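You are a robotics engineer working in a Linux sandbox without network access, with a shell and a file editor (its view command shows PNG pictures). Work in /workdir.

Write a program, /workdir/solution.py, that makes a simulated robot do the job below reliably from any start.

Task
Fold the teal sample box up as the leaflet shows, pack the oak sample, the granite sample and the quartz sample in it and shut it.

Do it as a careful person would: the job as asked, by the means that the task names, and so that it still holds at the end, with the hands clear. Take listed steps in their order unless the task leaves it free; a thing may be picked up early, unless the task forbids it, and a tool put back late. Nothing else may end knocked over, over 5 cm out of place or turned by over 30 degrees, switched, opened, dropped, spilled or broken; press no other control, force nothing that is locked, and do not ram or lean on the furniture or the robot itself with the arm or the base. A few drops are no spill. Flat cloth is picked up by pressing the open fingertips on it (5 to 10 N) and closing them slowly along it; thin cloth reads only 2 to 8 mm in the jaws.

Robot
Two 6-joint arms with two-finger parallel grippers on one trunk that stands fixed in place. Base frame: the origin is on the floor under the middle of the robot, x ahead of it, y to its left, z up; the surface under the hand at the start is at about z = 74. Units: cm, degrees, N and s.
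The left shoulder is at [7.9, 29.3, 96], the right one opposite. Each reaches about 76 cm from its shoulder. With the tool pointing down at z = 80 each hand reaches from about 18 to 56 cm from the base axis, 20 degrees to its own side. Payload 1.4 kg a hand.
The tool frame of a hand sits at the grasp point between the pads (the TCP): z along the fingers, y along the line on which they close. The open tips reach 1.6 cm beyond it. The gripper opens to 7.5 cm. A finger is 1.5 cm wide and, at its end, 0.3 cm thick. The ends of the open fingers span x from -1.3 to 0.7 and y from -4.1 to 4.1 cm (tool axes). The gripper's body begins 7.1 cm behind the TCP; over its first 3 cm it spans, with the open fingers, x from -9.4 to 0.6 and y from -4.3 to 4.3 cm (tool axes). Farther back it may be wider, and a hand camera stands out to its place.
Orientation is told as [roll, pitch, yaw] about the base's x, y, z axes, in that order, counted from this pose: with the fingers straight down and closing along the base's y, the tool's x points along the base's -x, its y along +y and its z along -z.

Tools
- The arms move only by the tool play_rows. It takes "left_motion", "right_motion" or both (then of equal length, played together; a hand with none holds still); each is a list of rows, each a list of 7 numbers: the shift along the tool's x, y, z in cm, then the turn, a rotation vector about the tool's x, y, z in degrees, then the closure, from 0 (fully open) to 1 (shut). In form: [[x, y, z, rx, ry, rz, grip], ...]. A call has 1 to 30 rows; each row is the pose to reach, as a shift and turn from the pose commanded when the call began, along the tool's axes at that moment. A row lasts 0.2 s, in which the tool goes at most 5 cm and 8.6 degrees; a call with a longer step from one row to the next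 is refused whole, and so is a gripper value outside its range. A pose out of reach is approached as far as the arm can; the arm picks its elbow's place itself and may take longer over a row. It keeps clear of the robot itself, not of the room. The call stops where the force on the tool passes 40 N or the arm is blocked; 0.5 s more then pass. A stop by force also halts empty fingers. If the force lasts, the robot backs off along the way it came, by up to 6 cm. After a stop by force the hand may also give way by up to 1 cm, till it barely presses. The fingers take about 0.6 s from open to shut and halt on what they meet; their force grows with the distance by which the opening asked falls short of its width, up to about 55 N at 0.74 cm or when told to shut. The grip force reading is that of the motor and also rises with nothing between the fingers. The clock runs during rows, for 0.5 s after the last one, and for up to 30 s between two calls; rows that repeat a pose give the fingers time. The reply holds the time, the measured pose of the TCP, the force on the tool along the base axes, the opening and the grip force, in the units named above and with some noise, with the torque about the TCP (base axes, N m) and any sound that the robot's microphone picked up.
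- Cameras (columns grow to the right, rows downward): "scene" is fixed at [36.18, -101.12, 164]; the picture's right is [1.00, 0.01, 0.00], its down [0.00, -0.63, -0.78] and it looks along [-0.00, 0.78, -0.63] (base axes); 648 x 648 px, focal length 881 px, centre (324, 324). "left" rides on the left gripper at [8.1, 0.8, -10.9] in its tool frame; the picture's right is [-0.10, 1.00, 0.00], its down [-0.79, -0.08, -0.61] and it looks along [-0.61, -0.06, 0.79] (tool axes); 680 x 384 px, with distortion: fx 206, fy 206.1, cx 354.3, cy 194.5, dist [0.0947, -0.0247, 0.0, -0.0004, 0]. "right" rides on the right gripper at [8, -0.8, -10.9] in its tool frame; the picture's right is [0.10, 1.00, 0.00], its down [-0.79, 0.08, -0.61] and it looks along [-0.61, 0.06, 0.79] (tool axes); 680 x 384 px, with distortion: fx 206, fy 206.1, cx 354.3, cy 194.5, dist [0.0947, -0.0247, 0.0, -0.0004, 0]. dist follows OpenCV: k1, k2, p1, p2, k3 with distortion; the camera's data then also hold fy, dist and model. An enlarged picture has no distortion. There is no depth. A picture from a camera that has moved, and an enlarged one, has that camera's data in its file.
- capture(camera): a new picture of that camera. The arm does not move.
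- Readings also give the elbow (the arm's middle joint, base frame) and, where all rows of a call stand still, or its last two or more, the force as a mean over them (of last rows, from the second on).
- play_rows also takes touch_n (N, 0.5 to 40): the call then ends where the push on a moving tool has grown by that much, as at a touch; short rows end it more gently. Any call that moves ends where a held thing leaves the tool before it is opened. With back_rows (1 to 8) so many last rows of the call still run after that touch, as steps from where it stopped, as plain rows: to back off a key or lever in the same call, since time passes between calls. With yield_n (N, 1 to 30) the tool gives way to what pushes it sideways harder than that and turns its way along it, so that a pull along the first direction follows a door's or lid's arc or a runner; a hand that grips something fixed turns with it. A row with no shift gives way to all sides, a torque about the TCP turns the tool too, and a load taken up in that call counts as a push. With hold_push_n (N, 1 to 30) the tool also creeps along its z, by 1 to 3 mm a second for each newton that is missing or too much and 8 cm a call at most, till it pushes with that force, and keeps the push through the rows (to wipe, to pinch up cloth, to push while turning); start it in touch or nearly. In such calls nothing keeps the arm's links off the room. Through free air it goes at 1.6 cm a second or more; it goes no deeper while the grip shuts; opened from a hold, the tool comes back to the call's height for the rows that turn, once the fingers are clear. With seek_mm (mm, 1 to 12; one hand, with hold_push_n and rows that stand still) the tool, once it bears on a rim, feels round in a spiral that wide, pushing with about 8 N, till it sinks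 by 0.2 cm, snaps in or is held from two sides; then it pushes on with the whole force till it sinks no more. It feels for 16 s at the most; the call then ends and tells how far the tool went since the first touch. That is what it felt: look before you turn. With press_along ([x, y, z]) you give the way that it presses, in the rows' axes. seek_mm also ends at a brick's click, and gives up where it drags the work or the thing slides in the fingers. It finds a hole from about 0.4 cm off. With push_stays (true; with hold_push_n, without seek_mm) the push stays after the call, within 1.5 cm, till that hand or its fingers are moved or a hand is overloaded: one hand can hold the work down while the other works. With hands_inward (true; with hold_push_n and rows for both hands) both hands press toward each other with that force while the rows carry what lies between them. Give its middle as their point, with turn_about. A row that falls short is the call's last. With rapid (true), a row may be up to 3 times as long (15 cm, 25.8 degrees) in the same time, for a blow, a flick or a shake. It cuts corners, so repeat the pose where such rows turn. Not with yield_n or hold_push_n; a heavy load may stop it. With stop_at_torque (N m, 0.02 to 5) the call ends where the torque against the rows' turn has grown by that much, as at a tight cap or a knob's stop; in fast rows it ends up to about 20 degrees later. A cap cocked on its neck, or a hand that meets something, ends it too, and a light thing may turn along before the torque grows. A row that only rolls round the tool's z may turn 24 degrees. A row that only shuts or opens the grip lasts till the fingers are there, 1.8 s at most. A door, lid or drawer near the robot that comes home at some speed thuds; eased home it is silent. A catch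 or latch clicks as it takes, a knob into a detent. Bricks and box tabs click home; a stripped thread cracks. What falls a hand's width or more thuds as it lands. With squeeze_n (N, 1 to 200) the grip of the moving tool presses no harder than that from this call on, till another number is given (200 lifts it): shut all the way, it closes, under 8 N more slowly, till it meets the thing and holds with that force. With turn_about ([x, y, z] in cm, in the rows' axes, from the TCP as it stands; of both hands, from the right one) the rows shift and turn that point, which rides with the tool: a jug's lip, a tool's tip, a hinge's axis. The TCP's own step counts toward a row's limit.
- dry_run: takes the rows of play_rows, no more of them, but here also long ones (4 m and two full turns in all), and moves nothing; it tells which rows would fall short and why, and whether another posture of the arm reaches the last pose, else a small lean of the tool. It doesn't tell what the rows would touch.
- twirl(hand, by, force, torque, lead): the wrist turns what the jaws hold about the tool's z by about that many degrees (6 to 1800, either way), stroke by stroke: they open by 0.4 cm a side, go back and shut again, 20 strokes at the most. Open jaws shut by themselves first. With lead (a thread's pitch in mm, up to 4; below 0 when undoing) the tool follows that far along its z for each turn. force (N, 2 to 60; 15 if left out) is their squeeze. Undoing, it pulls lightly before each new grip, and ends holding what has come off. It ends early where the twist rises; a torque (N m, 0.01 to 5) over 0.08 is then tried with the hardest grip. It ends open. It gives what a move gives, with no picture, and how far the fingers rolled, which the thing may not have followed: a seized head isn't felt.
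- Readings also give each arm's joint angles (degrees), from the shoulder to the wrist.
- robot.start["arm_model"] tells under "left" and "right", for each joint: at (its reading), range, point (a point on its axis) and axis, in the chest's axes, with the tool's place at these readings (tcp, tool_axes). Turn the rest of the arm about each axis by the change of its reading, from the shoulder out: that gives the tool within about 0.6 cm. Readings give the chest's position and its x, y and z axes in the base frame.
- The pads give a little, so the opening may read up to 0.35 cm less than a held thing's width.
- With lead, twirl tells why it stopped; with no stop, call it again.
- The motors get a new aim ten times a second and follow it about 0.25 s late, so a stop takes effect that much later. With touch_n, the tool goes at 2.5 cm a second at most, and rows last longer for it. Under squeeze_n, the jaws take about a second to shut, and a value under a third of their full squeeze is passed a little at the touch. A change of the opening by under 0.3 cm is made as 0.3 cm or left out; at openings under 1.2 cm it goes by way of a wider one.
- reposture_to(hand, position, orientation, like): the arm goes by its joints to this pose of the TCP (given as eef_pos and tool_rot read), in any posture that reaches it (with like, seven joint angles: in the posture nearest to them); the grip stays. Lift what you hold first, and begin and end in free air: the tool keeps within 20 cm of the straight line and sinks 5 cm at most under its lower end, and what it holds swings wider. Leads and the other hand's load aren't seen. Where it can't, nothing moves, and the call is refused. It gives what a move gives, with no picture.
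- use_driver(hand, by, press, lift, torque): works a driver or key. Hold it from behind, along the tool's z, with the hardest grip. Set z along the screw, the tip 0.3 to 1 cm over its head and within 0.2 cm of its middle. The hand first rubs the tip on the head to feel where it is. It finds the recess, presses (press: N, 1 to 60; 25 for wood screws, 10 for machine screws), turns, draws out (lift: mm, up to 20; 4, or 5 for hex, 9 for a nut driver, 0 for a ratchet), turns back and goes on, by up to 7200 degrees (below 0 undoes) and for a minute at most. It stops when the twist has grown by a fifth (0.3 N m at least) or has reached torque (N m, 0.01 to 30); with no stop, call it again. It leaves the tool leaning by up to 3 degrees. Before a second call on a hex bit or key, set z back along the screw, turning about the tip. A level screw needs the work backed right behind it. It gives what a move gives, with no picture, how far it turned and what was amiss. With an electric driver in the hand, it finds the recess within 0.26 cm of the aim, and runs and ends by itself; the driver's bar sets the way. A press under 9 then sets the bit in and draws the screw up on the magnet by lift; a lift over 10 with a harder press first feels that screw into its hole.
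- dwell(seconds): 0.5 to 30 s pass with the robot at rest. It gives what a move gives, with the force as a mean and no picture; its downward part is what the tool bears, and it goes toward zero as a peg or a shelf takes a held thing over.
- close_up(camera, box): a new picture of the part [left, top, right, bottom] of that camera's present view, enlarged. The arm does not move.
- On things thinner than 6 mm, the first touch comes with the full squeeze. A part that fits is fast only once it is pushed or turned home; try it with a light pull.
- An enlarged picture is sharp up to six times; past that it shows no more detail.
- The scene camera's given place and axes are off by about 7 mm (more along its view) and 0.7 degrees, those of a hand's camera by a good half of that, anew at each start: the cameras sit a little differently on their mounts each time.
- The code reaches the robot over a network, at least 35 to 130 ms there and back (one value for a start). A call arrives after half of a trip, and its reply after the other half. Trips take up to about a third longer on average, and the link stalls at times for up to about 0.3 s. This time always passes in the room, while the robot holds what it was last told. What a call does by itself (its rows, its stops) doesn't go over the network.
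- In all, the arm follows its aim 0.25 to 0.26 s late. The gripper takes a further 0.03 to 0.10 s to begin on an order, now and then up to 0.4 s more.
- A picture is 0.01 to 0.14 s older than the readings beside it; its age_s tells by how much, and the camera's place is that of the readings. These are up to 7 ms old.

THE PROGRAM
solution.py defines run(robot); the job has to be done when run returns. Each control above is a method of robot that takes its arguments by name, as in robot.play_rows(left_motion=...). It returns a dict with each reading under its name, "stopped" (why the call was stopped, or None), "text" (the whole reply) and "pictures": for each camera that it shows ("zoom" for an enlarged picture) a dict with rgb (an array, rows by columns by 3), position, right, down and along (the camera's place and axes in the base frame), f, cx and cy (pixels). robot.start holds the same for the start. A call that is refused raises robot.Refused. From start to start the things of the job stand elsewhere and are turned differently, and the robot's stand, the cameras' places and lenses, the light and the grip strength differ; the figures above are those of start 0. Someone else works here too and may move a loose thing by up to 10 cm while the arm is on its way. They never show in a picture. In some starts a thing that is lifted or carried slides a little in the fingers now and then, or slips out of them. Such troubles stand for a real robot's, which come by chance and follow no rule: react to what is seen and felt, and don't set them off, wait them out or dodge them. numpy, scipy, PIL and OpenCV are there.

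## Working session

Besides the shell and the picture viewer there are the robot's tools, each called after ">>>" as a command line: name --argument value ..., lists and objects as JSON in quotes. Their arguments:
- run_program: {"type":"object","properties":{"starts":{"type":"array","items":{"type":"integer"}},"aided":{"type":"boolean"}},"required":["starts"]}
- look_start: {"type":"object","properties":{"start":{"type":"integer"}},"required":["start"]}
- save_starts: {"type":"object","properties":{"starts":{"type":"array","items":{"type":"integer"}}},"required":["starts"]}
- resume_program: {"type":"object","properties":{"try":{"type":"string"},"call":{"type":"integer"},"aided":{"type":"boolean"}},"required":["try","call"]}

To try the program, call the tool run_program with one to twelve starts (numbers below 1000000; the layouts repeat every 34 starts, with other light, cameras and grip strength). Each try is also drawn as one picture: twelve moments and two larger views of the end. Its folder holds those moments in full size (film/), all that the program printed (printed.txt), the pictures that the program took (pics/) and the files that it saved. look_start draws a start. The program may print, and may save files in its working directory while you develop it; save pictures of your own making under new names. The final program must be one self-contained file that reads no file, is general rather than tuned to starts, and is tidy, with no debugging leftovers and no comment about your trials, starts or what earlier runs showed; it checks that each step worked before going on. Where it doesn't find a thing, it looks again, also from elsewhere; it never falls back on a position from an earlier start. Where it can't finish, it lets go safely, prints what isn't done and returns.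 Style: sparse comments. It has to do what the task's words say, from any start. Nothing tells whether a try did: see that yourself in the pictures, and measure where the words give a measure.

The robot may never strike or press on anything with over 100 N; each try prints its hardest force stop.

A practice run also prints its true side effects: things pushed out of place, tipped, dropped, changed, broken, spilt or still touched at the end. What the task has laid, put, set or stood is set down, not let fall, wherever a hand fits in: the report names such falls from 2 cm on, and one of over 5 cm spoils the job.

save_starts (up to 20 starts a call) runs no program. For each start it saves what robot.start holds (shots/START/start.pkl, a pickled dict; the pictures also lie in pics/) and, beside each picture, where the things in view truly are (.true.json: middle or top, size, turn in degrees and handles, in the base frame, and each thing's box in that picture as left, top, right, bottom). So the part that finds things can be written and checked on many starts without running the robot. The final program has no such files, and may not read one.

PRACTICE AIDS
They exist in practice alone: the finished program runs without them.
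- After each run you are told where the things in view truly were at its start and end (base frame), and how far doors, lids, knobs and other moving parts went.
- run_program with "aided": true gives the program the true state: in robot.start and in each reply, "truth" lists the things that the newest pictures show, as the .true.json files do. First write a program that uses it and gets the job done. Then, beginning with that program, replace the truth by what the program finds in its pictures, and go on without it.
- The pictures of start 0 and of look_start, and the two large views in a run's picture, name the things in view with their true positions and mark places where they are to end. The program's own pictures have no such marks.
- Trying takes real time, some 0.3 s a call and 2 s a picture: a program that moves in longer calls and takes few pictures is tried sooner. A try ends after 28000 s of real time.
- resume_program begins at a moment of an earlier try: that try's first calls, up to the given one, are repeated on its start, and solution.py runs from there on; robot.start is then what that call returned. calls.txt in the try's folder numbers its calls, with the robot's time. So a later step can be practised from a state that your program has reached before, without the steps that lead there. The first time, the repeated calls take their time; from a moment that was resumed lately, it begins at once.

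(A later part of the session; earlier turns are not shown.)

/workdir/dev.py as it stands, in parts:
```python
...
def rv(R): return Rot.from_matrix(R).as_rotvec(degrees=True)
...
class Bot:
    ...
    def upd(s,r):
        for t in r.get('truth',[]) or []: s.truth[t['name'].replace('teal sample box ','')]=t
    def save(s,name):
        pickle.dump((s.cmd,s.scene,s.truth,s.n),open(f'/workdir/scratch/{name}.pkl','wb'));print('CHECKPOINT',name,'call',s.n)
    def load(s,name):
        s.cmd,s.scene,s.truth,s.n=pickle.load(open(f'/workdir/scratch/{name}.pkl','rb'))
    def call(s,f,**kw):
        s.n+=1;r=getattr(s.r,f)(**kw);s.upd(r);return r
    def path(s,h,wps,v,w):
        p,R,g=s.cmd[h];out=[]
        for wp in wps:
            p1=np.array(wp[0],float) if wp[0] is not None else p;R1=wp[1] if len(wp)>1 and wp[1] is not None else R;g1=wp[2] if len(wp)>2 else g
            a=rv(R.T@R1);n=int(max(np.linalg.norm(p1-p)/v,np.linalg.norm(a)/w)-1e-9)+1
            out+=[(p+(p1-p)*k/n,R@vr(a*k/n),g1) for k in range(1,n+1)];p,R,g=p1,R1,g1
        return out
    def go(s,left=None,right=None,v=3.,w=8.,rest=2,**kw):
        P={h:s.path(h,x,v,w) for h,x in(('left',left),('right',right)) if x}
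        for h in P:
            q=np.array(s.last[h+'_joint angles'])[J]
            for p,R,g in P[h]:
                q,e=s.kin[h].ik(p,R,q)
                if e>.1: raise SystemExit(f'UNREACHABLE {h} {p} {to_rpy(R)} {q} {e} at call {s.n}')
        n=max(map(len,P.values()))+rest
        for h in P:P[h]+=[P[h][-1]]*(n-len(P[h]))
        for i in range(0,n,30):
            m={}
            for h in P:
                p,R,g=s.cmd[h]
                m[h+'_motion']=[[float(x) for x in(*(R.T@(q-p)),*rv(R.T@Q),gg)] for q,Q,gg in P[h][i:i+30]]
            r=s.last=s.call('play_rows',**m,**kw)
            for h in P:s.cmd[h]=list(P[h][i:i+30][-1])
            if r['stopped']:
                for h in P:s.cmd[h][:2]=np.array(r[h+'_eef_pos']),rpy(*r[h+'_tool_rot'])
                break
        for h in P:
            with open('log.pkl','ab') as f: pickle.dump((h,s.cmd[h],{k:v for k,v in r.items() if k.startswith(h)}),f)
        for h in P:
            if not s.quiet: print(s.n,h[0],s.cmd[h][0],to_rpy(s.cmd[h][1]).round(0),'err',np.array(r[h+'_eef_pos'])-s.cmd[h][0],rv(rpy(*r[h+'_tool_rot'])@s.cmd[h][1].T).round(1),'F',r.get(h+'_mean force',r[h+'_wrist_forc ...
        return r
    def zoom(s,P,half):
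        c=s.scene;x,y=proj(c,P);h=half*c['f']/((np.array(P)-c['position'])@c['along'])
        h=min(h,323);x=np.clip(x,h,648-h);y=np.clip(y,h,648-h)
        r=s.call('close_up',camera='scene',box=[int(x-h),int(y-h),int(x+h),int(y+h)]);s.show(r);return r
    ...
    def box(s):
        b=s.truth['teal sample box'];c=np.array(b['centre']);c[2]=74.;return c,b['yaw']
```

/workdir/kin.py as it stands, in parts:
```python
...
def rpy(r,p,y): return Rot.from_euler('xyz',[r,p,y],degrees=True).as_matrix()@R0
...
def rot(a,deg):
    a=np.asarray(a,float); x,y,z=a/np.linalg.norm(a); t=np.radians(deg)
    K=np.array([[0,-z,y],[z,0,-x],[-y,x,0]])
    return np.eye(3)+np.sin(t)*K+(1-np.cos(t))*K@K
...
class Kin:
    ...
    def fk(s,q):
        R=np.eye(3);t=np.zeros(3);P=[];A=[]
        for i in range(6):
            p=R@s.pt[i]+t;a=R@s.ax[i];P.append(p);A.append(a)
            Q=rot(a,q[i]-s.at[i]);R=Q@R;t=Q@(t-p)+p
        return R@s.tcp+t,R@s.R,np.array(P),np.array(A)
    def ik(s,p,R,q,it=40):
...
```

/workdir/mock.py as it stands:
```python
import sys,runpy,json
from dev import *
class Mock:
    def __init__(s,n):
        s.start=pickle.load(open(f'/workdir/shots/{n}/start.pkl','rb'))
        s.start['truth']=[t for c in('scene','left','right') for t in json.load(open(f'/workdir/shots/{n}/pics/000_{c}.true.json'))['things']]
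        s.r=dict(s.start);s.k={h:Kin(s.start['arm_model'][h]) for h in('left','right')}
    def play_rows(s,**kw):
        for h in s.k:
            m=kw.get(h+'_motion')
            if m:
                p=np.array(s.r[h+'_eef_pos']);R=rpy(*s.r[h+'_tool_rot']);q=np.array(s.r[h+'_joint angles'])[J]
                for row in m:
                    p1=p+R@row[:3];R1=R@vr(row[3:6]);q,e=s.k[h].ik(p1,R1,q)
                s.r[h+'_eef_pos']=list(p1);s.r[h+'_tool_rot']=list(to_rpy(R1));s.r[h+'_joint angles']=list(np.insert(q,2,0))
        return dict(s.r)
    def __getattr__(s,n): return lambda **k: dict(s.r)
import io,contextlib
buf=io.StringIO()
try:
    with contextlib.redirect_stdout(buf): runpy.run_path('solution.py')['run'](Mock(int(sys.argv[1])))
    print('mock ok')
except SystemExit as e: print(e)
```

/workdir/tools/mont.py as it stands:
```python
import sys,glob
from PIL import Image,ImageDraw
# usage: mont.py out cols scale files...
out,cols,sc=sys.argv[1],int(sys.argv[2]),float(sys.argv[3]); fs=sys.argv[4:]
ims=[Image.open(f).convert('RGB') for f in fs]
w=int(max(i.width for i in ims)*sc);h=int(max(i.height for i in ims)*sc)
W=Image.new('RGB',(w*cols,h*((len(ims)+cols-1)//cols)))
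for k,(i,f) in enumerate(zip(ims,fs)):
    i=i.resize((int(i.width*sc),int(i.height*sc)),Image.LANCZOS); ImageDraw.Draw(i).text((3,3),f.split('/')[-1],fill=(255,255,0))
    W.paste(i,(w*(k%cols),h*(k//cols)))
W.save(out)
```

View /workdir/scratch/a.png

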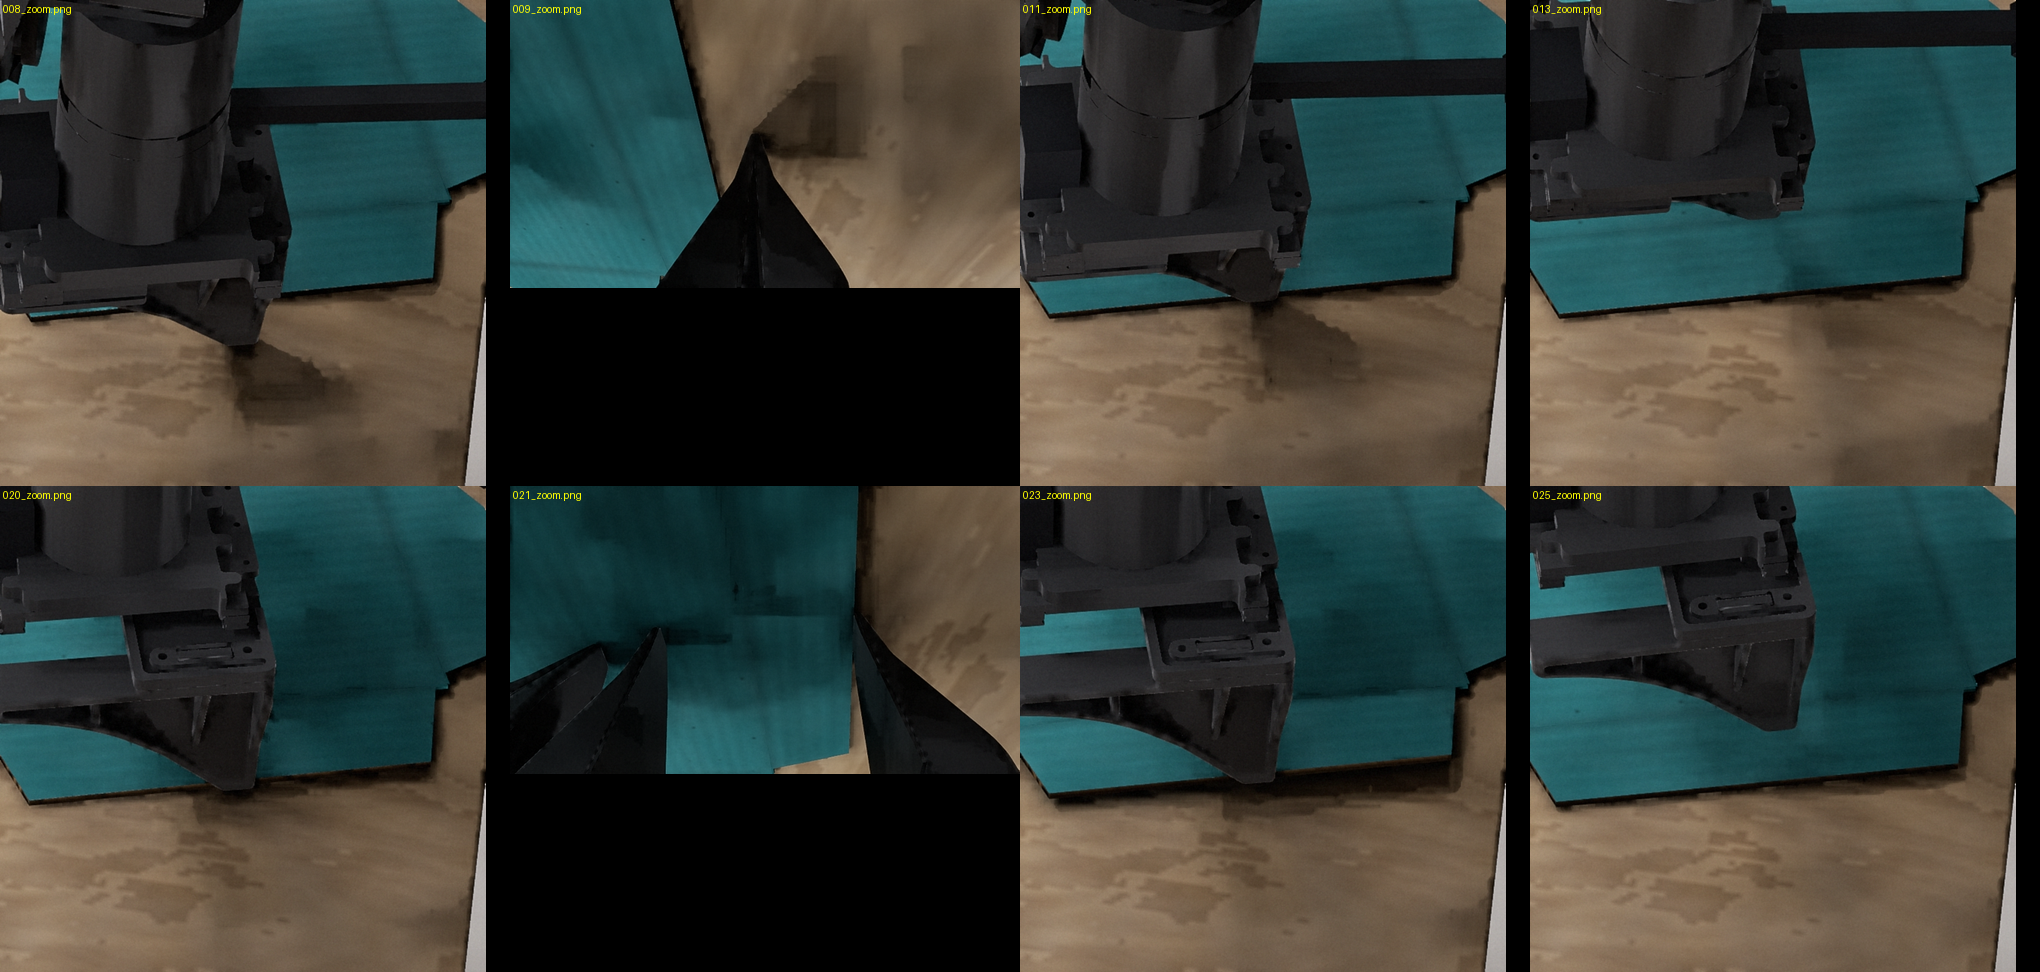

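```bash
cd /workdir; sed -n 18,26p runs/011_start8/calls.txt; cat > scratch/k.py <<'E'
import sys;sys.path.insert(0,'/workdir')
from dev import *
m=pickle.load(open('/workdir/shots/8/start.pkl','rb'))['arm_model'];K={h:Kin(m[h]) for h in m}
f=open(sys.argv[1]+'/log.pkl','rb');n=0
while n<int(sys.argv[2]):
    try:h,cmd,r=pickle.load(f)
    except EOFError:break
    n+=1
    q=np.array(r[h+'_joint angles'])[J];qc,e=K[h].ik(cmd[0],cmd[1],q)
    t,R,P,A=K[h].fk(q);F=np.array(r.get(h+'_mean force',r[h+'_wrist_force']));T=np.array(r[h+'_ft_torque'])
    tau=np.cross(A,(t-P)/100)@F+A@T
    print(h[0],q,'dq',(q-qc).round(1),'tau',tau.round(2),'k',(tau/np.radians(q-qc)).round(0),'fk',t-r[h+'_eef_pos'])
E
python3 scratch/k.py runs/011_start8 16
```

```text
18 26.8 s play_rows
19 26.9 s close_up
20 29.1 s play_rows
21 29.2 s close_up
22 30.6 s play_rows
23 32.1 s play_rows
24 32.9 s play_rows
25 36.4 s play_rows
26 36.5 s close_up
l [  1.7   1.8 122.5  56.2  90.6  20.7] dq [ 0.1  0.7 -0.5  0.3  0.6  0.1] tau [-0.05 -0.08 -0.35 -0.25  0.04  0.02] k [-26.  -7.  40. -50.   4.  11.] fk [ 0.   -0.02 -0.01]
r [48.3 61.4 63.  42.1 68.9 31.6] dq [-0.1 -1.3  0.1  0.6  0.5 -0.3] tau [-0.14 -0.12 -0.09 -0.04  0.04 -0.01] k [ 63.   5. -38.  -4.   5.   2.] fk [-0.04 -0.01 -0.02]
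r [48.1 63.6 63.  39.1 67.7 31.7] dq [-0.3 -3.2 -0.3  2.1 -0.7 -0.2] tau [-0.59 -2.4  -0.45  0.7  -0.34 -0.05] k [103.  43.  99.  20.  28.  14.] fk [0.02 0.01 0.03]
l [ -9.5  19.1 141.7  15.3  70.9  10. ] dq [-0.3 -0.9 -0.1  0.6  0.6 -0.4] tau [-0.01 -0.09 -0.08 -0.01 -0.04  0.06] k [ 2.  6. 62. -1. -4. -8.] fk [ 0.04 -0.02  0.03]
l [ -8.9  22.3 142.   11.6  70.9  10.7] dq [-0.8 -1.8 -0.2  1.8  0.5 -0.9] tau [-1.   -1.9  -0.71  0.46  0.14 -0.06] k [ 70.  60. 256.  15.  15.   4.] fk [ 0.03 -0.02  0.01]
l [ -1.3  21.9 139.3  15.6  81.3  18.1] dq [-3.1 -2.9 -0.8  7.9  9.9 -4. ] tau [-3.79 -4.28 -1.12  1.58  2.05 -0.66] k [69. 85. 81. 12. 12. 10.] fk [ 0.01 -0.01  0.01]
l [  0.9  21.8 139.6  14.3  78.3  20.4] dq [-1.   0.5 -0.1  2.7  6.9 -1.7] tau [-1.19  0.14  0.45  0.29  0.97 -0.25] k [  72.   17. -352.    6.    8.    8.] fk [-0.06  0.   -0.03]
l [  1.7  18.8 139.3  15.3  72.4  21.6] dq [-0.1  0.8  0.3 -0.3  1.  -0.5] tau [ 0.05  0.1   0.04 -0.05  0.02  0.01] k [-18.   7.   9.   9.   1.  -1.] fk [ 0.02 -0.01 -0.01]
l [ -8.8  13.7 139.7  22.8  71.1  11. ] dq [ 0.4  0.3 -0.5 -0.1  0.8  0.6] tau [-0.01 -0.02 -0.27 -0.19  0.03 -0.01] k [-1. -3. 32. 86.  2. -1.] fk [0.03 0.   0.  ]
l [  6.7  19.5 134.5  22.2  82.3  25.8] dq [-0.2 -0.7 -0.8  1.2 -0.5 -0.3] tau [ 0.   -0.01 -0.06 -0.02  0.01  0.01] k [-2.  1.  4. -1. -1. -1.] fk [-0.   -0.04  0.  ]
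l [  7.5  23.  134.6  18.4  82.4  26.7] dq [-0.3 -1.1 -0.8  1.5 -0.5 -0.3] tau [-0.18 -1.45 -0.76  0.26  0.08 -0.05] k [ 33.  78.  52.  10. -10.   8.] fk [ 0.05 -0.01  0.01]
l [ 14.4  26.  130.3  22.3  88.1  33.1] dq [-1.3 -0.9  0.7  3.4  4.7 -1.9] tau [-1.27 -0.25  0.86  0.86  0.96 -0.28] k [55. 15. 75. 14. 12.  8.] fk [0.01 0.01 0.  ]
l [ 14.5  25.4 129.9  23.5  88.1  33.1] dq [-1.2  1.3  0.9  1.2  4.7 -1.9] tau [-1.41  0.73  0.94  0.31  1.04 -0.33] k [65. 33. 63. 15. 13. 10.] fk [-0.02 -0.02  0.01]
l [ 15.4  23.3 129.1  26.1  85.4  35.4] dq [-0.3  1.8  0.9  0.4  2.   0.4] tau [-0.82  1.35  0.66  0.06  0.38  0.17] k [142.  42.  44.  10.  11.  25.] fk [-0.   -0.   -0.02]
l [  7.1  15.6 132.5  28.3  83.4  26.5] dq [ 0.2  1.  -0.8 -0.2  0.6  0.4] tau [-0.02 -0.04 -0.25 -0.17  0.03  0.03] k [-6. -3. 18. 41.  3.  4.] fk [-0.01 -0.02  0.02]
l [-22.2  22.3 141.2  18.9  50.7  -3.8] dq [-0.4 -6.1 -0.1  6.2  0.6 -0.1] tau [ 0.01 -0.14 -0.06  0.08 -0.04  0.05] k [ -1.   1.  25.   1.  -4. -31.] fk [ 0.    0.01 -0.01]
```

```bash
cd /workdir
python3 - <<'E'
s=open('/workdir/dev.py').read()
s=s.replace("r=getattr(s.r,f)(**kw);s.upd(r);return r","""r=getattr(s.r,f)(**kw);s.upd(r)
        if f not in('close_up','capture'):
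            x=[l for l in r['text'].split('\\n') if l.strip() and not l.startswith(('clock','left_','right_','chest','left joints','right joints','truth'))]
            if x: print('  !!',s.n,x)
        return r""")
s=s.replace(",[l for l in r['text'].split('\\n') if 'sound' in l or 'short' in l or 'heard' in l] or '')",")")
open('/workdir/dev.py','w').write(s)
E
cat > solution.py <<'E'
import sys,os;sys.path.insert(0,'/workdir')
from dev import *
def run(robot):
    b=Bot(robot)
    c,yaw=b.box();Rb=rot([0,0,1],yaw)
    def W(u,v,h,R,g=1,off=(0,0,1.6)): return (c+Rb@[u,v,h]-R@off,R,g)
    RR=Rb@rpy(25,0,0)
    b.go(left=[W(0,36,14,Rb@rpy(0,0,0))],right=[W(0,16,8,RR),W(0,16,1,RR)])
    b.go(right=[W(0,16,-3,RR)],v=1)
    b.save('e0')
    for g,roll,push in [(.3,-8,3),(.3,-15,4),(.3,-3,5)]:
        R=Rb@rpy(roll,0,0);off=(0,3.75*(1-g),1.6)
        X=lambda v,h:W(2,v,h,R,g,off)
        b.quiet=True
        b.go(left=[X(33.5,4),X(33.5,1)])
        b.go(left=[X(33.2,-.5)],v=1)
        b.quiet=False
        b.go(left=[X(32.4-push,-.2)],v=.5)
        for h in (1,1.7,2.5,3.2):
            b.go(left=[X(32.4-push,h)],v=.25)
            b.zoom(c+Rb@[0,31,2],9)
        if b.truth['lid flap']['now']>10: break
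        b.go(left=[X(34.5,4)])
    b.quiet=True
    b.save('e1')
    for v in [30,28.7,27.5,26.5,25.5]:
        b.go(left=[X(v,2.3)],v=.5)
        b.zoom(c+Rb@[0,31,2],9)
        b.go(left=[X(32,2.3)],v=1)
        b.zoom(c+Rb@[0,31,2],9)
    b.call('dwell',seconds=20)
    b.zoom(c+Rb@[0,31,2],9)
    b.save('e2')
E
python3 mock.py 8
```

```text
mock ok
```

>>> run_program --starts '[8]' --aided true

```text
start 8: the program ran to its end; ended at 96 s after 60 calls; force stops 0; side effects: sample box lid is still touched; picture: runs/012_start8/film.png
truly, at the start (base frame, cm): teal sample box middle [39.7, -6.2, 74.1], turned 19.0 degrees; oak sample middle [42.5, 39.8, 75.0], turned 29.0 degrees; teal sample box inside top [39.6, -6.1, 74.3], turned 19.0 degrees; granite sample middle [29.1, -35.7, 75.0], turned -39.0 degrees; quartz sample middle [47.7, -37.5, 75.0], turned -124.0 degrees; teal sample box left front ear middle [31.7, -20.3, 74.1], turned to -0.0 degrees (shut 90.0, open 0.0); teal sample box left back ear middle [24.8, -0.2, 74.1], turned to 0.0 degrees (shut 90.0, open 0.0); teal sample box left lid wing middle [22.4, 10.1, 74.1], turned to 0.0 degrees (shut 90.0, open 0.0); teal sample box back wall middle [36.2, 3.8, 74.1], turned to -0.0 degrees (shut 90.0, open 0.0); teal sample box wall top middle [44.0, -18.9, 74.1], turned to -0.0 degrees (shut 90.0, open 0.0); teal sample box front wall middle [43.1, -16.3, 74.1], turned to -0.0 degrees (shut 90.0, open 0.0); teal sample box inner wall middle [44.9, -21.5, 74.1], turned to -0.0 degrees (shut 90.0, open 0.0); teal sample box lid middle [33.0, 13.4, 74.1], turned to 0.0 degrees (shut 90.0, open 0.0); teal sample box left side middle [28.2, -10.2, 74.1], turned to 0.0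 degrees (shut 90.0, open 0.0); teal sample box lid flap middle [29.8, 22.5, 74.1], turned to 0.0 degrees (shut 90.0, open 0.0); teal sample box right back ear middle [47.7, 7.7, 74.1], turned to 0.0 degrees (shut 90.0, open 0.0)
truly, at the end (base frame, cm): teal sample box middle [39.7, -5.9, 74.2], turned 19.0 degrees; oak sample middle [42.5, 39.8, 75.0], turned 29.0 degrees; teal sample box inside top [39.6, -5.7, 74.3], turned 19.0 degrees; granite sample middle [29.1, -35.7, 75.0], turned -39.0 degrees; quartz sample middle [47.7, -37.5, 75.0], turned -124.0 degrees; teal sample box lid flap middle [29.9, 22.9, 74.1], turned to 0.0 degrees (shut 90.0, open 0.0); teal sample box lid middle [33.0, 13.7, 74.1], turned to 0.0 degrees (shut 90.0, open 0.0); teal sample box back wall middle [36.3, 4.2, 74.1], turned to -0.0 degrees (shut 90.0, open 0.0); teal sample box right lid wing middle [43.4, 17.6, 74.2], turned to 0.0 degrees (shut 90.0, open 0.0); teal sample box left lid wing middle [22.4, 10.5, 74.2], turned to 0.0 degrees (shut 90.0, open 0.0); teal sample box right back ear middle [47.7, 8.0, 74.2], turned to -0.0 degrees (shut 90.0, open 0.0); teal sample box left back ear middle [24.8, 0.2, 74.2], turned to -0.0 degrees (shut 90.0, open 0.0); teal sample box right side middle [51.2, -2.0, 74.2], turned to 0.0 degrees (shut 90.0, open 0.0); teal sample box left side middle [28.2, -9.8, 74.2], turned to 0.0 degrees (shut 90.0, open 0.0); teal sample box front wall middle [43.1, -15.9, 74.2], turned to 0.0 degrees (shut 90.0, open 0.0); teal sample box right front ear middle [54.6, -12.1, 74.2], turned to 0.0 degrees (shut 90.0, open 0.0)
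truly, parts that move: teal sample box left front ear turns from 90 (shut) to 0 (open) degrees: -0 at the start, -0 to -0 on the way, -0 at the end; teal sample box left back ear turns from 90 (shut) to 0 (open) degrees: 0 at the start, 0 to 0 on the way, -0 at the end; teal sample box left lid wing turns from 90 (shut) to 0 (open) degrees: 0 at the start, 0 to 0 on the way, 0 at the end; teal sample box back wall turns from 90 (shut) to 0 (open) degrees: -0 at the start, -0 to -0 on the way, -0 at the end; teal sample box wall top turns from 90 (shut) to 0 (open) degrees: -0 at the start, -0 to -0 on the way, -0 at the end; teal sample box front wall turns from 90 (shut) to 0 (open) degrees: -0 at the start, -0 to -0 on the way, 0 at the end; teal sample box inner wall turns from 90 (shut) to 0 (open) degrees: -0 at the start, -0 to -0 on the way, -0 at the end; teal sample box lid turns from 90 (shut) to 0 (open) degrees: 0 at the start, 0 to 0 on the way, 0 at the end
 11 ([39.7, -6.0, 74.2], 19.0, 0) {}
12 l [32.79 20.   79.15] [-8.  0. 19.] err [-0.37  0.4  -0.55] [ 1.   0.8 -0. ] F [0.05, 0.41, -0.73] w 5.23 
   pic 13 ([39.7, -6.0, 74.2], 19.0, 0) {}
14 l [31.13 24.82 79.95] [-8.  0. 19.] err [ 0.21  0.06 -0.09] [0.6 0.  0.3] F [1.18, -0.2, -0.42] w 5.23 
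17 l [33.04 19.3  76.02] [-15.   0.  19.] err [-1.03  3.45 -0.17] [8.1 1.7 0.2] F [-2.03, 9.79, 6.13] w 5.3 
18 l [33.04 19.3  77.22] [-15.   0.  19.] err [-1.01  3.43 -1.3 ] [8.2 1.8 0.1] F [-0.17, 8.67, -1.12] w 5.3 
   pic 19 ([39.7, -5.9, 74.2], 19.0, 0) {}
20 l [33.04 19.3  77.92] [-15.   0.  19.] err [-1.02  3.4  -1.43] [ 8.2  1.7 -0. ] F [-0.37, 7.14, -2.39] w 5.3 
   pic 21 ([39.7, -5.9, 74.2], 19.0, 0) {'lid flap': 8.2}
22 l [33.04 19.3  78.72] [-15.   0.  19.] err [-0.59  0.47 -0.49] [ 1.2  1.1 -0.3] F [0.37, 0.42, -0.1] w 5.23 
   pic 23 ([39.7, -5.9, 74.2], 19.0, 0) {}
24 l [33.04 19.3  79.42] [-15.   0.  19.] err [-0.31  0.38 -0.6 ] [ 1.1  0.6 -0.1] F [0.04, -0.2, -0.8] w 5.23 
   pic 25 ([39.7, -5.9, 74.2], 19.0, 0) {}
26 l [31.05 25.07 80.22] [-15.   0.  19.] err [ 0.23  0.16 -0.31] [0.6 0.1 0.2] F [0.99, -0.35, -0.43] w 5.23 
29 l [33.5  17.96 75.54] [-3.  0. 19.] err [-0.7   1.23  0.28] [ 2.7  0.8 -0.2] F [-0.73, 1.99, 2.27] w 5.24 
30 l [33.5  17.96 76.74] [-3.  0. 19.] err [-0.42  0.51 -0.56] [ 1.2  0.6 -0.1] F [0.13, 0.23, -0.53] w 5.23 
   pic 31 ([39.7, -5.9, 74.2], 19.0, 0) {}
32 l [33.5  17.96 77.44] [-3.  0. 19.] err [-0.4   0.48 -0.55] [ 1.1  0.5 -0.1] F [0.39, 0.48, -0.88] w 5.23 
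   pic 33 ([39.7, -5.9, 74.2], 19.0, 0) {}
34 l [33.5  17.96 78.24] [-3.  0. 19.] err [-0.42  0.51 -0.59] [ 1.2  0.6 -0. ] F [-0.19, 0.49, -0.44] w 5.23 
   pic 35 ([39.7, -5.9, 74.2], 19.0, 0) {}
36 l [33.5  17.96 78.94] [-3.  0. 19.] err [-0.4   0.47 -0.59] [ 1.1  0.6 -0. ] F [-0.17, 0.46, -0.63] w 5.23 
   pic 37 ([39.7, -5.9, 74.2], 19.0, 0) {}
38 l [31.19 24.67 79.74] [-3.  0. 19.] err [-0.08  0.08 -0.22] [0.8 0.6 0.2] F [1.21, -0.21, -0.31] w 5.23 
CHECKPOINT e1 call 38
   pic 40 ([39.7, -5.9, 74.2], 19.0, 0) {}
   pic 42 ([39.7, -5.9, 74.2], 19.0, 0) {}
   pic 44 ([39.7, -5.9, 74.2], 19.0, 0) {}
   pic 46 ([39.7, -5.9, 74.2], 19.0, 0) {}
   pic 48 ([39.7, -5.9, 74.2], 19.0, 0) {}
   pic 50 ([39.7, -5.9, 74.2], 19.0, 0) {}
   pic 52 ([39.7, -5.9, 74.2], 19.0, 0) {}
   pic 54 ([39.7, -5.9, 74.2], 19.0, 0) {}
   pic 56 ([39.7, -5.9, 74.2], 19.0, 0) {}
   pic 58 ([39.7, -5.9, 74.2], 19.0, 0) {}
   pic 60 ([39.7, -5.9, 74.2], 19.0, 0) {}
CHECKPOINT e2 call 60
```

```bash
cd /workdir
cat > solution.py <<'E'
import sys,os;sys.path.insert(0,'/workdir')
from dev import *
def run(robot):
    b=Bot(robot)
    c,yaw=b.box();Rb=rot([0,0,1],yaw)
    def W(u,v,h,R,g=1,off=(0,0,1.6)): return (c+Rb@[u,v,h]-R@off,R,g)
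    RR=Rb@rpy(25,0,0)
    R=Rb@rot([0,1,0],-15)@rpy(0,0,-90)
    X=lambda u,h:W(u,4,h,R,1)
    b.go(left=[W(-10,12,14,Rb@rpy(0,0,-90)),X(-16,5)],right=[W(-3,-5,8,RR),W(-3,-5,1,RR)])
    b.go(right=[W(-3,-5,-3,RR)],left=[X(-16,-2)],v=1)
    b.go(left=[X(-14.3,-2)],v=.5)
    Z=lambda:b.zoom(c+Rb@[-9,0,3],14)
    Z()
    for u,h in[(-13.7,-.5),(-13,1),(-12,2)]:
        b.go(left=[X(u,h)],v=.4);Z()
    b.save('e1')
    for u in [-11.5,-10,-9,-8,-7,-6]:
        b.go(left=[X(u,2.3)],v=.5);Z()
        b.quiet=True
        b.go(left=[X(-14.5,1.8)],v=1);Z()
        b.quiet=False
    b.call('dwell',seconds=20)
    Z()
    b.save('e2')
E
python3 mock.py 2
```

```text
mock ok
```

>>> run_program --starts '[2]' --aided true

```text
start 2: the program ran to its end; ended at 72 s after 36 calls; force stops 0; side effects: sample box is still touched; picture: runs/013_start2/film.png
truly, at the start (base frame, cm): teal sample box middle [38.0, 2.9, 74.1], turned 4.0 degrees; oak sample middle [39.7, 46.0, 75.0], turned 92.0 degrees; teal sample box inside top [37.9, 3.1, 74.3], turned 4.0 degrees; granite sample middle [36.8, -26.3, 75.0], turned 143.0 degrees; quartz sample middle [57.8, -21.0, 75.0], turned -96.0 degrees; teal sample box left front ear middle [26.6, -8.6, 74.1], turned to -0.0 degrees (shut 90.0, open 0.0); teal sample box left back ear middle [25.2, 12.6, 74.1], turned to 0.0 degrees (shut 90.0, open 0.0); teal sample box back wall middle [37.2, 13.5, 74.1], turned to -0.0 degrees (shut 90.0, open 0.0); teal sample box inner wall middle [39.1, -13.2, 74.1], turned to -0.0 degrees (shut 90.0, open 0.0); teal sample box wall top middle [38.9, -10.4, 74.1], turned to -0.0 degrees (shut 90.0, open 0.0); teal sample box front wall middle [38.7, -7.7, 74.1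], turned to -0.0 degrees (shut 90.0, open 0.0); teal sample box left side middle [25.9, 2.1, 74.1], turned to 0.0 degrees (shut 90.0, open 0.0); teal sample box left lid wing middle [25.4, 23.2, 74.1], turned to 0.0 degrees (shut 90.0, open 0.0); teal sample box lid middle [36.5, 23.6, 74.1], turned to 0.0 degrees (shut 90.0, open 0.0); teal sample box right back ear middle [49.3, 14.3, 74.1], turned to 0.0 degrees (shut 90.0, open 0.0); teal sample box right lid wing middle [47.6, 24.7, 74.1], turned to 0.0 degrees (shut 90.0, open 0.0)
truly, at the end (base frame, cm): teal sample box middle [38.2, 3.6, 74.1], turned 3.0 degrees; oak sample middle [39.7, 46.0, 75.0], turned 92.0 degrees; teal sample box inside top [38.2, 3.8, 74.3], turned 3.0 degrees; granite sample middle [36.8, -26.3, 75.0], turned 143.0 degrees; quartz sample middle [57.8, -21.0, 75.0], turned -96.0 degrees; teal sample box front wall middle [38.8, -7.0, 74.2], turned to 0.0 degrees (shut 90.0, open 0.0); teal sample box left side middle [26.1, 2.9, 74.1], turned to 0.0 degrees (shut 90.0, open 0.0); teal sample box left back ear middle [25.5, 13.5, 74.2], turned to 0.0 degrees (shut 90.0, open 0.0); teal sample box wall top middle [39.0, -9.8, 74.2], turned to -0.0 degrees (shut 90.0, open 0.0); teal sample box left front ear middle [26.7, -7.8, 74.2], turned to 0.0 degrees (shut 90.0, open 0.0); teal sample box inner wall middle [39.1, -12.5, 74.2], turned to -0.0 degrees (shut 90.0, open 0.0); teal sample box right front ear middle [50.9, -6.4, 74.2], turned to 0.0 degrees (shut 90.0, open 0.0); teal sample box right side middle [50.3, 4.3, 74.2], turned to 0.0 degrees (shut 90.0, open 0.0); teal sample box back wall middle [37.6, 14.2, 74.1], turned to 0.0 degrees (shut 90.0, open 0.0); teal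 sample box left lid wing middle [25.9, 24.0, 74.2], turned to 0.0 degrees (shut 90.0, open 0.0); teal sample box lid middle [37.0, 24.3, 74.1], turned to -0.0 degrees (shut 90.0, open 0.0)
truly, parts that move: teal sample box left front ear turns from 90 (shut) to 0 (open) degrees: -0 at the start, -0 to -0 on the way, 0 at the end; teal sample box left back ear turns from 90 (shut) to 0 (open) degrees: 0 at the start, 0 to 0 on the way, 0 at the end; teal sample box back wall turns from 90 (shut) to 0 (open) degrees: -0 at the start, -0 to -0 on the way, 0 at the end; teal sample box inner wall turns from 90 (shut) to 0 (open) degrees: -0 at the start, -0 to -0 on the way, -0 at the end; teal sample box wall top turns from 90 (shut) to 0 (open) degrees: -0 at the start, -0 to -0 on the way, -0 at the end; teal sample box front wall turns from 90 (shut) to 0 (open) degrees: -0 at the start, -0 to -0 on the way, 0 at the end; teal sample box left side turns from 90 (shut) to 0 (open) degrees: 0 at the start, 0 to 0 on the way, 0 at the end; teal sample box left lid wing turns from 90 (shut) to 0 (open) degrees: 0 at the start, 0 to 0 on the way, 0 at the end
  !! 1 ["left hand out of reach, approached as far as the arm can: row 15 (row 15: the arm would meet the robot's body; short by 0.9 cm and 1.0 degrees)"]
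1 l [21.35  5.75 80.55] [ 15.   0. -86.] err [1.51 2.12 2.82] [-1.   4.3 -0.3] F [-0.8, 0.7, -0.1] w 0.0 
1 r [35.4  -2.97 76.45] [25.  0.  4.] err [ 0.4  -0.1   0.61] [-0.3 -0.9 -0. ] F [0.3, 0.2, -0.3] w 0.0 
2 l [21.35  5.75 73.55] [ 15.   0. -86.] err [1.28 1.88 2.82] [-1.   4.3 -0.3] F [-0.06, -0.21, 0.67] w 0.0 
2 r [35.4  -2.97 72.45] [25.  0.  4.] err [0.44 0.25 2.85] [ 2.1  0.4 -0.2] F [-1.01, -4.7, 11.54] w 0.0 
3 l [23.04  5.86 73.55] [ 15.   0. -86.] err [0.44 2.53 2.32] [0.  5.  0.1] F [-2.34, 0.69, 0.19] w 0.0 
   pic 4 ([38.1, 3.5, 74.1], 4.0, 0) {}
5 l [23.64  5.91 75.05] [ 15.   0. -86.] err [0.58 2.46 1.73] [0.  5.1 0.1] F [-0.33, 0.35, -0.87] w 0.0 
   pic 6 ([38.2, 3.5, 74.1], 3.0, 0) {}
7 l [24.34  5.95 76.55] [ 15.   0. -86.] err [0.8  2.44 1.62] [0.1 4.9 0.1] F [-0.35, 0.07, -0.56] w 0.0 
   pic 8 ([38.2, 3.5, 74.1], 3.0, 0) {}
9 l [25.34  6.02 77.55] [ 15.   0. -86.] err [0.79 2.5  1.55] [0.3 4.9 0.1] F [0.13, -0.32, -0.75] w 0.0 
   pic 10 ([38.2, 3.5, 74.1], 3.0, 0) {}
CHECKPOINT e1 call 10
11 l [25.84  6.06 77.85] [ 15.   0. -86.] err [0.93 2.5  1.57] [0.2 4.7 0.1] F [-0.33, 0.12, -0.92] w 0.0 
   pic 12 ([38.2, 3.5, 74.1], 3.0, 0) {}
   pic 14 ([38.2, 3.5, 74.1], 3.0, 0) {}
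15 l [27.33  6.16 77.85] [ 15.   0. -86.] err [1.23 2.34 2.12] [-0.6  3.7  0.2] F [-0.7, 0.9, 0.47] w 0.0 
   pic 16 ([38.2, 3.5, 74.1], 3.0, 0) {}
   pic 18 ([38.2, 3.5, 74.1], 3.0, 0) {}
19 l [28.33  6.23 77.85] [ 15.   0. -86.] err [1.22 2.22 2.  ] [-0.5  3.6  0.1] F [-1.21, 0.8, -0.05] w 0.0 
   pic 20 ([38.2, 3.5, 74.1], 3.0, 0) {}
   pic 22 ([38.2, 3.5, 74.1], 3.0, 0) {}
23 l [29.33  6.3  77.85] [ 15.   0. -86.] err [1.29 2.4  1.97] [-0.4  3.5  0.2] F [-0.59, 0.98, 0.31] w 0.0 
   pic 24 ([38.2, 3.6, 74.1], 3.0, 0) {}
   pic 26 ([38.2, 3.6, 74.1], 3.0, 0) {}
27 l [30.32  6.37 77.85] [ 15.   0. -86.] err [1.25 2.31 2.  ] [-0.3  3.5  0.2] F [-0.96, 0.84, 0.42] w 0.0 
   pic 28 ([38.2, 3.6, 74.1], 3.0, 0) {}
   pic 30 ([38.2, 3.6, 74.1], 3.0, 0) {}
31 l [31.32  6.44 77.85] [ 15.   0. -86.] err [1.21 2.28 1.84] [-0.4  3.5  0.2] F [-0.84, 0.82, 0.23] w 0.0 
   pic 32 ([38.2, 3.6, 74.1], 3.0, 0) {}
   pic 34 ([38.2, 3.6, 74.1], 3.0, 0) {}
   pic 36 ([38.2, 3.6, 74.1], 3.0, 0) {}
CHECKPOINT e2 call 36
```

```bash
cd /workdir
python3 - <<'E'
s=open('/workdir/dev.py').read()
s=s.replace("            if x: print('  !!',s.n,x)\n","            if x: print('  !!',s.n,x)\n            if 'short by' in r['text'] and f=='play_rows': raise SystemExit('SHORT')\n")
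open('/workdir/dev.py','w').write(s)
E
sed -i 's/rot(\[0,1,0\],-15)/rot([0,1,0],-4)/; s/X(-16,5)/X(-15.6,5)/; s/X(-16,-2)/X(-15.6,-2.3)/; s/X(-14.3,-2)/X(-13,-2.3)/; s/(-13.7,-.5),(-13,1),(-12,2)/(-12.5,-.5),(-12,1),(-11.5,2)/; s/\[-11.5,-10,-9,-8,-7,-6\]/[-10.5,-9,-8,-7,-6,-5]/; s/W(-3,-5,/W(-2,-6,/g' solution.py; python3 mock.py 2
```

```text
mock ok
```

>>> run_program --starts '[2]' --aided true

```text
start 2: the program crashed; ended at 4 s after 1 calls; force stops 0; side effects: none; picture: runs/014_start2/film.png
truly, at the start (base frame, cm): teal sample box middle [38.0, 2.9, 74.1], turned 4.0 degrees; oak sample middle [39.7, 46.0, 75.0], turned 92.0 degrees; teal sample box inside top [37.9, 3.1, 74.3], turned 4.0 degrees; granite sample middle [36.8, -26.3, 75.0], turned 143.0 degrees; quartz sample middle [57.8, -21.0, 75.0], turned -96.0 degrees; teal sample box left front ear middle [26.6, -8.6, 74.1], turned to -0.0 degrees (shut 90.0, open 0.0); teal sample box left back ear middle [25.2, 12.6, 74.1], turned to 0.0 degrees (shut 90.0, open 0.0); teal sample box back wall middle [37.2, 13.5, 74.1], turned to -0.0 degrees (shut 90.0, open 0.0); teal sample box inner wall middle [39.1, -13.2, 74.1], turned to -0.0 degrees (shut 90.0, open 0.0); teal sample box wall top middle [38.9, -10.4, 74.1], turned to -0.0 degrees (shut 90.0, open 0.0); teal sample box front wall middle [38.7, -7.7, 74.1], turned to -0.0 degrees (shut 90.0, open 0.0); teal sample box left side middle [25.9, 2.1, 74.1], turned to 0.0 degrees (shut 90.0, open 0.0); teal sample box left lid wing middle [25.4, 23.2, 74.1], turned to 0.0 degrees (shut 90.0, open 0.0); teal sample box lid middle [36.5, 23.6, 74.1], turned to 0.0 degrees (shut 90.0, open 0.0); teal sample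 box right back ear middle [49.3, 14.3, 74.1], turned to 0.0 degrees (shut 90.0, open 0.0); teal sample box right lid wing middle [47.6, 24.7, 74.1], turned to 0.0 degrees (shut 90.0, open 0.0)
truly, at the end (base frame, cm): teal sample box middle [38.0, 2.9, 74.1], turned 4.0 degrees; oak sample middle [39.7, 46.0, 75.0], turned 92.0 degrees; teal sample box inside top [37.9, 3.1, 74.3], turned 4.0 degrees; granite sample middle [36.8, -26.3, 75.0], turned 143.0 degrees; quartz sample middle [57.8, -21.0, 75.0], turned -96.0 degrees; teal sample box front wall middle [38.7, -7.7, 74.1], turned to -0.0 degrees (shut 90.0, open 0.0); teal sample box wall top middle [38.9, -10.4, 74.1], turned to -0.0 degrees (shut 90.0, open 0.0); teal sample box left side middle [25.9, 2.1, 74.1], turned to 0.0 degrees (shut 90.0, open 0.0); teal sample box left back ear middle [25.2, 12.6, 74.1], turned to 0.0 degrees (shut 90.0, open 0.0); teal sample box inner wall middle [39.1, -13.2, 74.1], turned to -0.0 degrees (shut 90.0, open 0.0); teal sample box left front ear middle [26.6, -8.6, 74.1], turned to -0.0 degrees (shut 90.0, open 0.0); teal sample box right front ear middle [50.8, -6.9, 74.1], turned to -0.0 degrees (shut 90.0, open 0.0); teal sample box right side middle [50.0, 3.8, 74.1], turned to 0.0 degrees (shut 90.0, open 0.0); teal sample box back wall middle [37.2, 13.5, 74.1], turned to -0.0 degrees (shut 90.0, open 0.0); teal sample box left lid wing middle [25.4, 23.2, 74.1], turned to 0.0 degrees (shut 90.0, open 0.0); teal sample box right back ear middle [49.3, 14.3, 74.1], turned to 0.0 degrees (shut 90.0, open 0.0)
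truly, parts that move: teal sample box left front ear turns from 90 (shut) to 0 (open) degrees: -0 at the start, -0 to -0 on the way, -0 at the end; teal sample box left back ear turns from 90 (shut) to 0 (open) degrees: 0 at the start, 0 to 0 on the way, 0 at the end; teal sample box back wall turns from 90 (shut) to 0 (open) degrees: -0 at the start, -0 to -0 on the way, -0 at the end; teal sample box inner wall turns from 90 (shut) to 0 (open) degrees: -0 at the start, -0 to -0 on the way, -0 at the end; teal sample box wall top turns from 90 (shut) to 0 (open) degrees: -0 at the start, -0 to -0 on the way, -0 at the end; teal sample box front wall turns from 90 (shut) to 0 (open) degrees: -0 at the start, -0 to -0 on the way, -0 at the end; teal sample box left side turns from 90 (shut) to 0 (open) degrees: 0 at the start, 0 to 0 on the way, 0 at the end; teal sample box left lid wing turns from 90 (shut) to 0 (open) degrees: 0 at the start, 0 to 0 on the way, 0 at the end
  !! 1 ["left hand out of reach, approached as far as the arm can: row 16 (row 16: the arm would meet the robot's body; short by 1.7 cm and 0.0 degrees)"]
SHORT
```

```bash
cd /workdir; cat > solution.py <<'E'
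import sys,os;sys.path.insert(0,'/workdir')
from dev import *
def run(robot):
    b=Bot(robot);b.quiet=True
    c,yaw=b.box();Rb=rot([0,0,1],yaw)
    def W(u,v,h,R,g=1,off=(0,0,1.6)): return (c+Rb@[u,v,h]-R@off,R,g)
    rng=np.random.default_rng(0);D=[]
    def probe(h,poses):
        p,R,g=b.cmd[h]
        r=b.r.dry_run(**{h+'_motion':[[float(x) for x in(*(R.T@(q-p)),*rv(R.T@Q),g)] for q,Q in poses]});b.n+=1
        o='left' if h=='right' else 'right'
        D.append((h,poses,g,r['text'],b.last[o+'_joint angles'],b.cmd[o][2],b.last[h+'_joint angles']))
    if hasattr(robot,'k'): probe=lambda *a:0
    b.go(left=[([36,15,85],rpy(0,0,0),1)],right=[([30,-55,100],rpy(0,0,0),1)])
    for i in range(150):
        R=rot([1,0,0],rng.uniform(-40,25))@rot([0,1,0],rng.uniform(-35,20))@rpy(0,0,rng.uniform(-150,60))
        y=rng.uniform(-5,25);z=rng.uniform(75,85)
        probe('left',[(np.array([40,y,z]),R),(np.array([5,y,z]),R)])
    for k in range(8):
        R=rot([1,0,0],rng.uniform(0,35))@rot([0,1,0],rng.uniform(-25,0))@rpy(0,0,rng.uniform(-50,110))
        p=np.array([rng.uniform(32,44),-5,80])
        b.go(left=[([36,32,85],rpy(0,0,0),k%2)]);b.go(right=[(p,R,k//2%2)],rest=4)
        for i in range(40):
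            R=rot([1,0,0],rng.uniform(-45,5))@rot([0,1,0],rng.uniform(-30,5))@rpy(0,0,rng.uniform(-120,50))
            q=p+[rng.uniform(-10,8),-5,rng.uniform(-3,4)]
            probe('left',[(q+[0,32,0],R),(q,R)])
    pickle.dump(D,open('probes.pkl','wb'))
    RR=Rb@rpy(25,-15,0);RL=Rb@rpy(-15,-10,0)
    b.go(right=[([36,-20,85],RR,1)]);b.quiet=False
    b.go(left=[W(0,5,6,RL),W(0,5,1,RL)]);b.go(left=[W(0,5,-1.2,RL)],v=1)
    p=b.cmd['left'][0]
    b.go(left=[(p+[-6.5,0,0],)],v=.7)
    b.go(left=[(p+[-6.5,0,8],)],v=1)
    b.zoom(c,25)
    c,yaw=b.box();Rb=rot([0,0,1],yaw);RR=Rb@rpy(25,-10,0)
    R=Rb@rot([0,1,0],-6)@rot([1,0,0],-15)@rpy(0,0,-90)
    X=lambda u,h:W(u,5,h,R,1)
    b.go(left=[W(-10,12,10,Rb@rpy(0,0,-90)),X(-15.6,5)],right=[W(-2,-6,8,RR),W(-2,-6,1,RR)])
    b.go(right=[W(-2,-6,-3,RR)],left=[X(-15.6,-2.3)],v=1)
    b.go(left=[X(-13,-2.3)],v=.5)
    Z=lambda:b.zoom(c+Rb@[-9,0,3],14)
    Z()
    for u,h in[(-12.5,-.5),(-12,1),(-11.5,2)]:
        b.go(left=[X(u,h)],v=.4);Z()
    b.save('e1')
    for u in [-10.5,-9,-8,-7,-6,-5]:
        b.go(left=[X(u,2.3)],v=.5);Z()
        b.quiet=True
        b.go(left=[X(-14.5,1.8)],v=1);Z()
        b.quiet=False
    b.call('dwell',seconds=20)
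    Z()
    b.save('e2')
E
python3 mock.py 18
```

```text
mock ok
```

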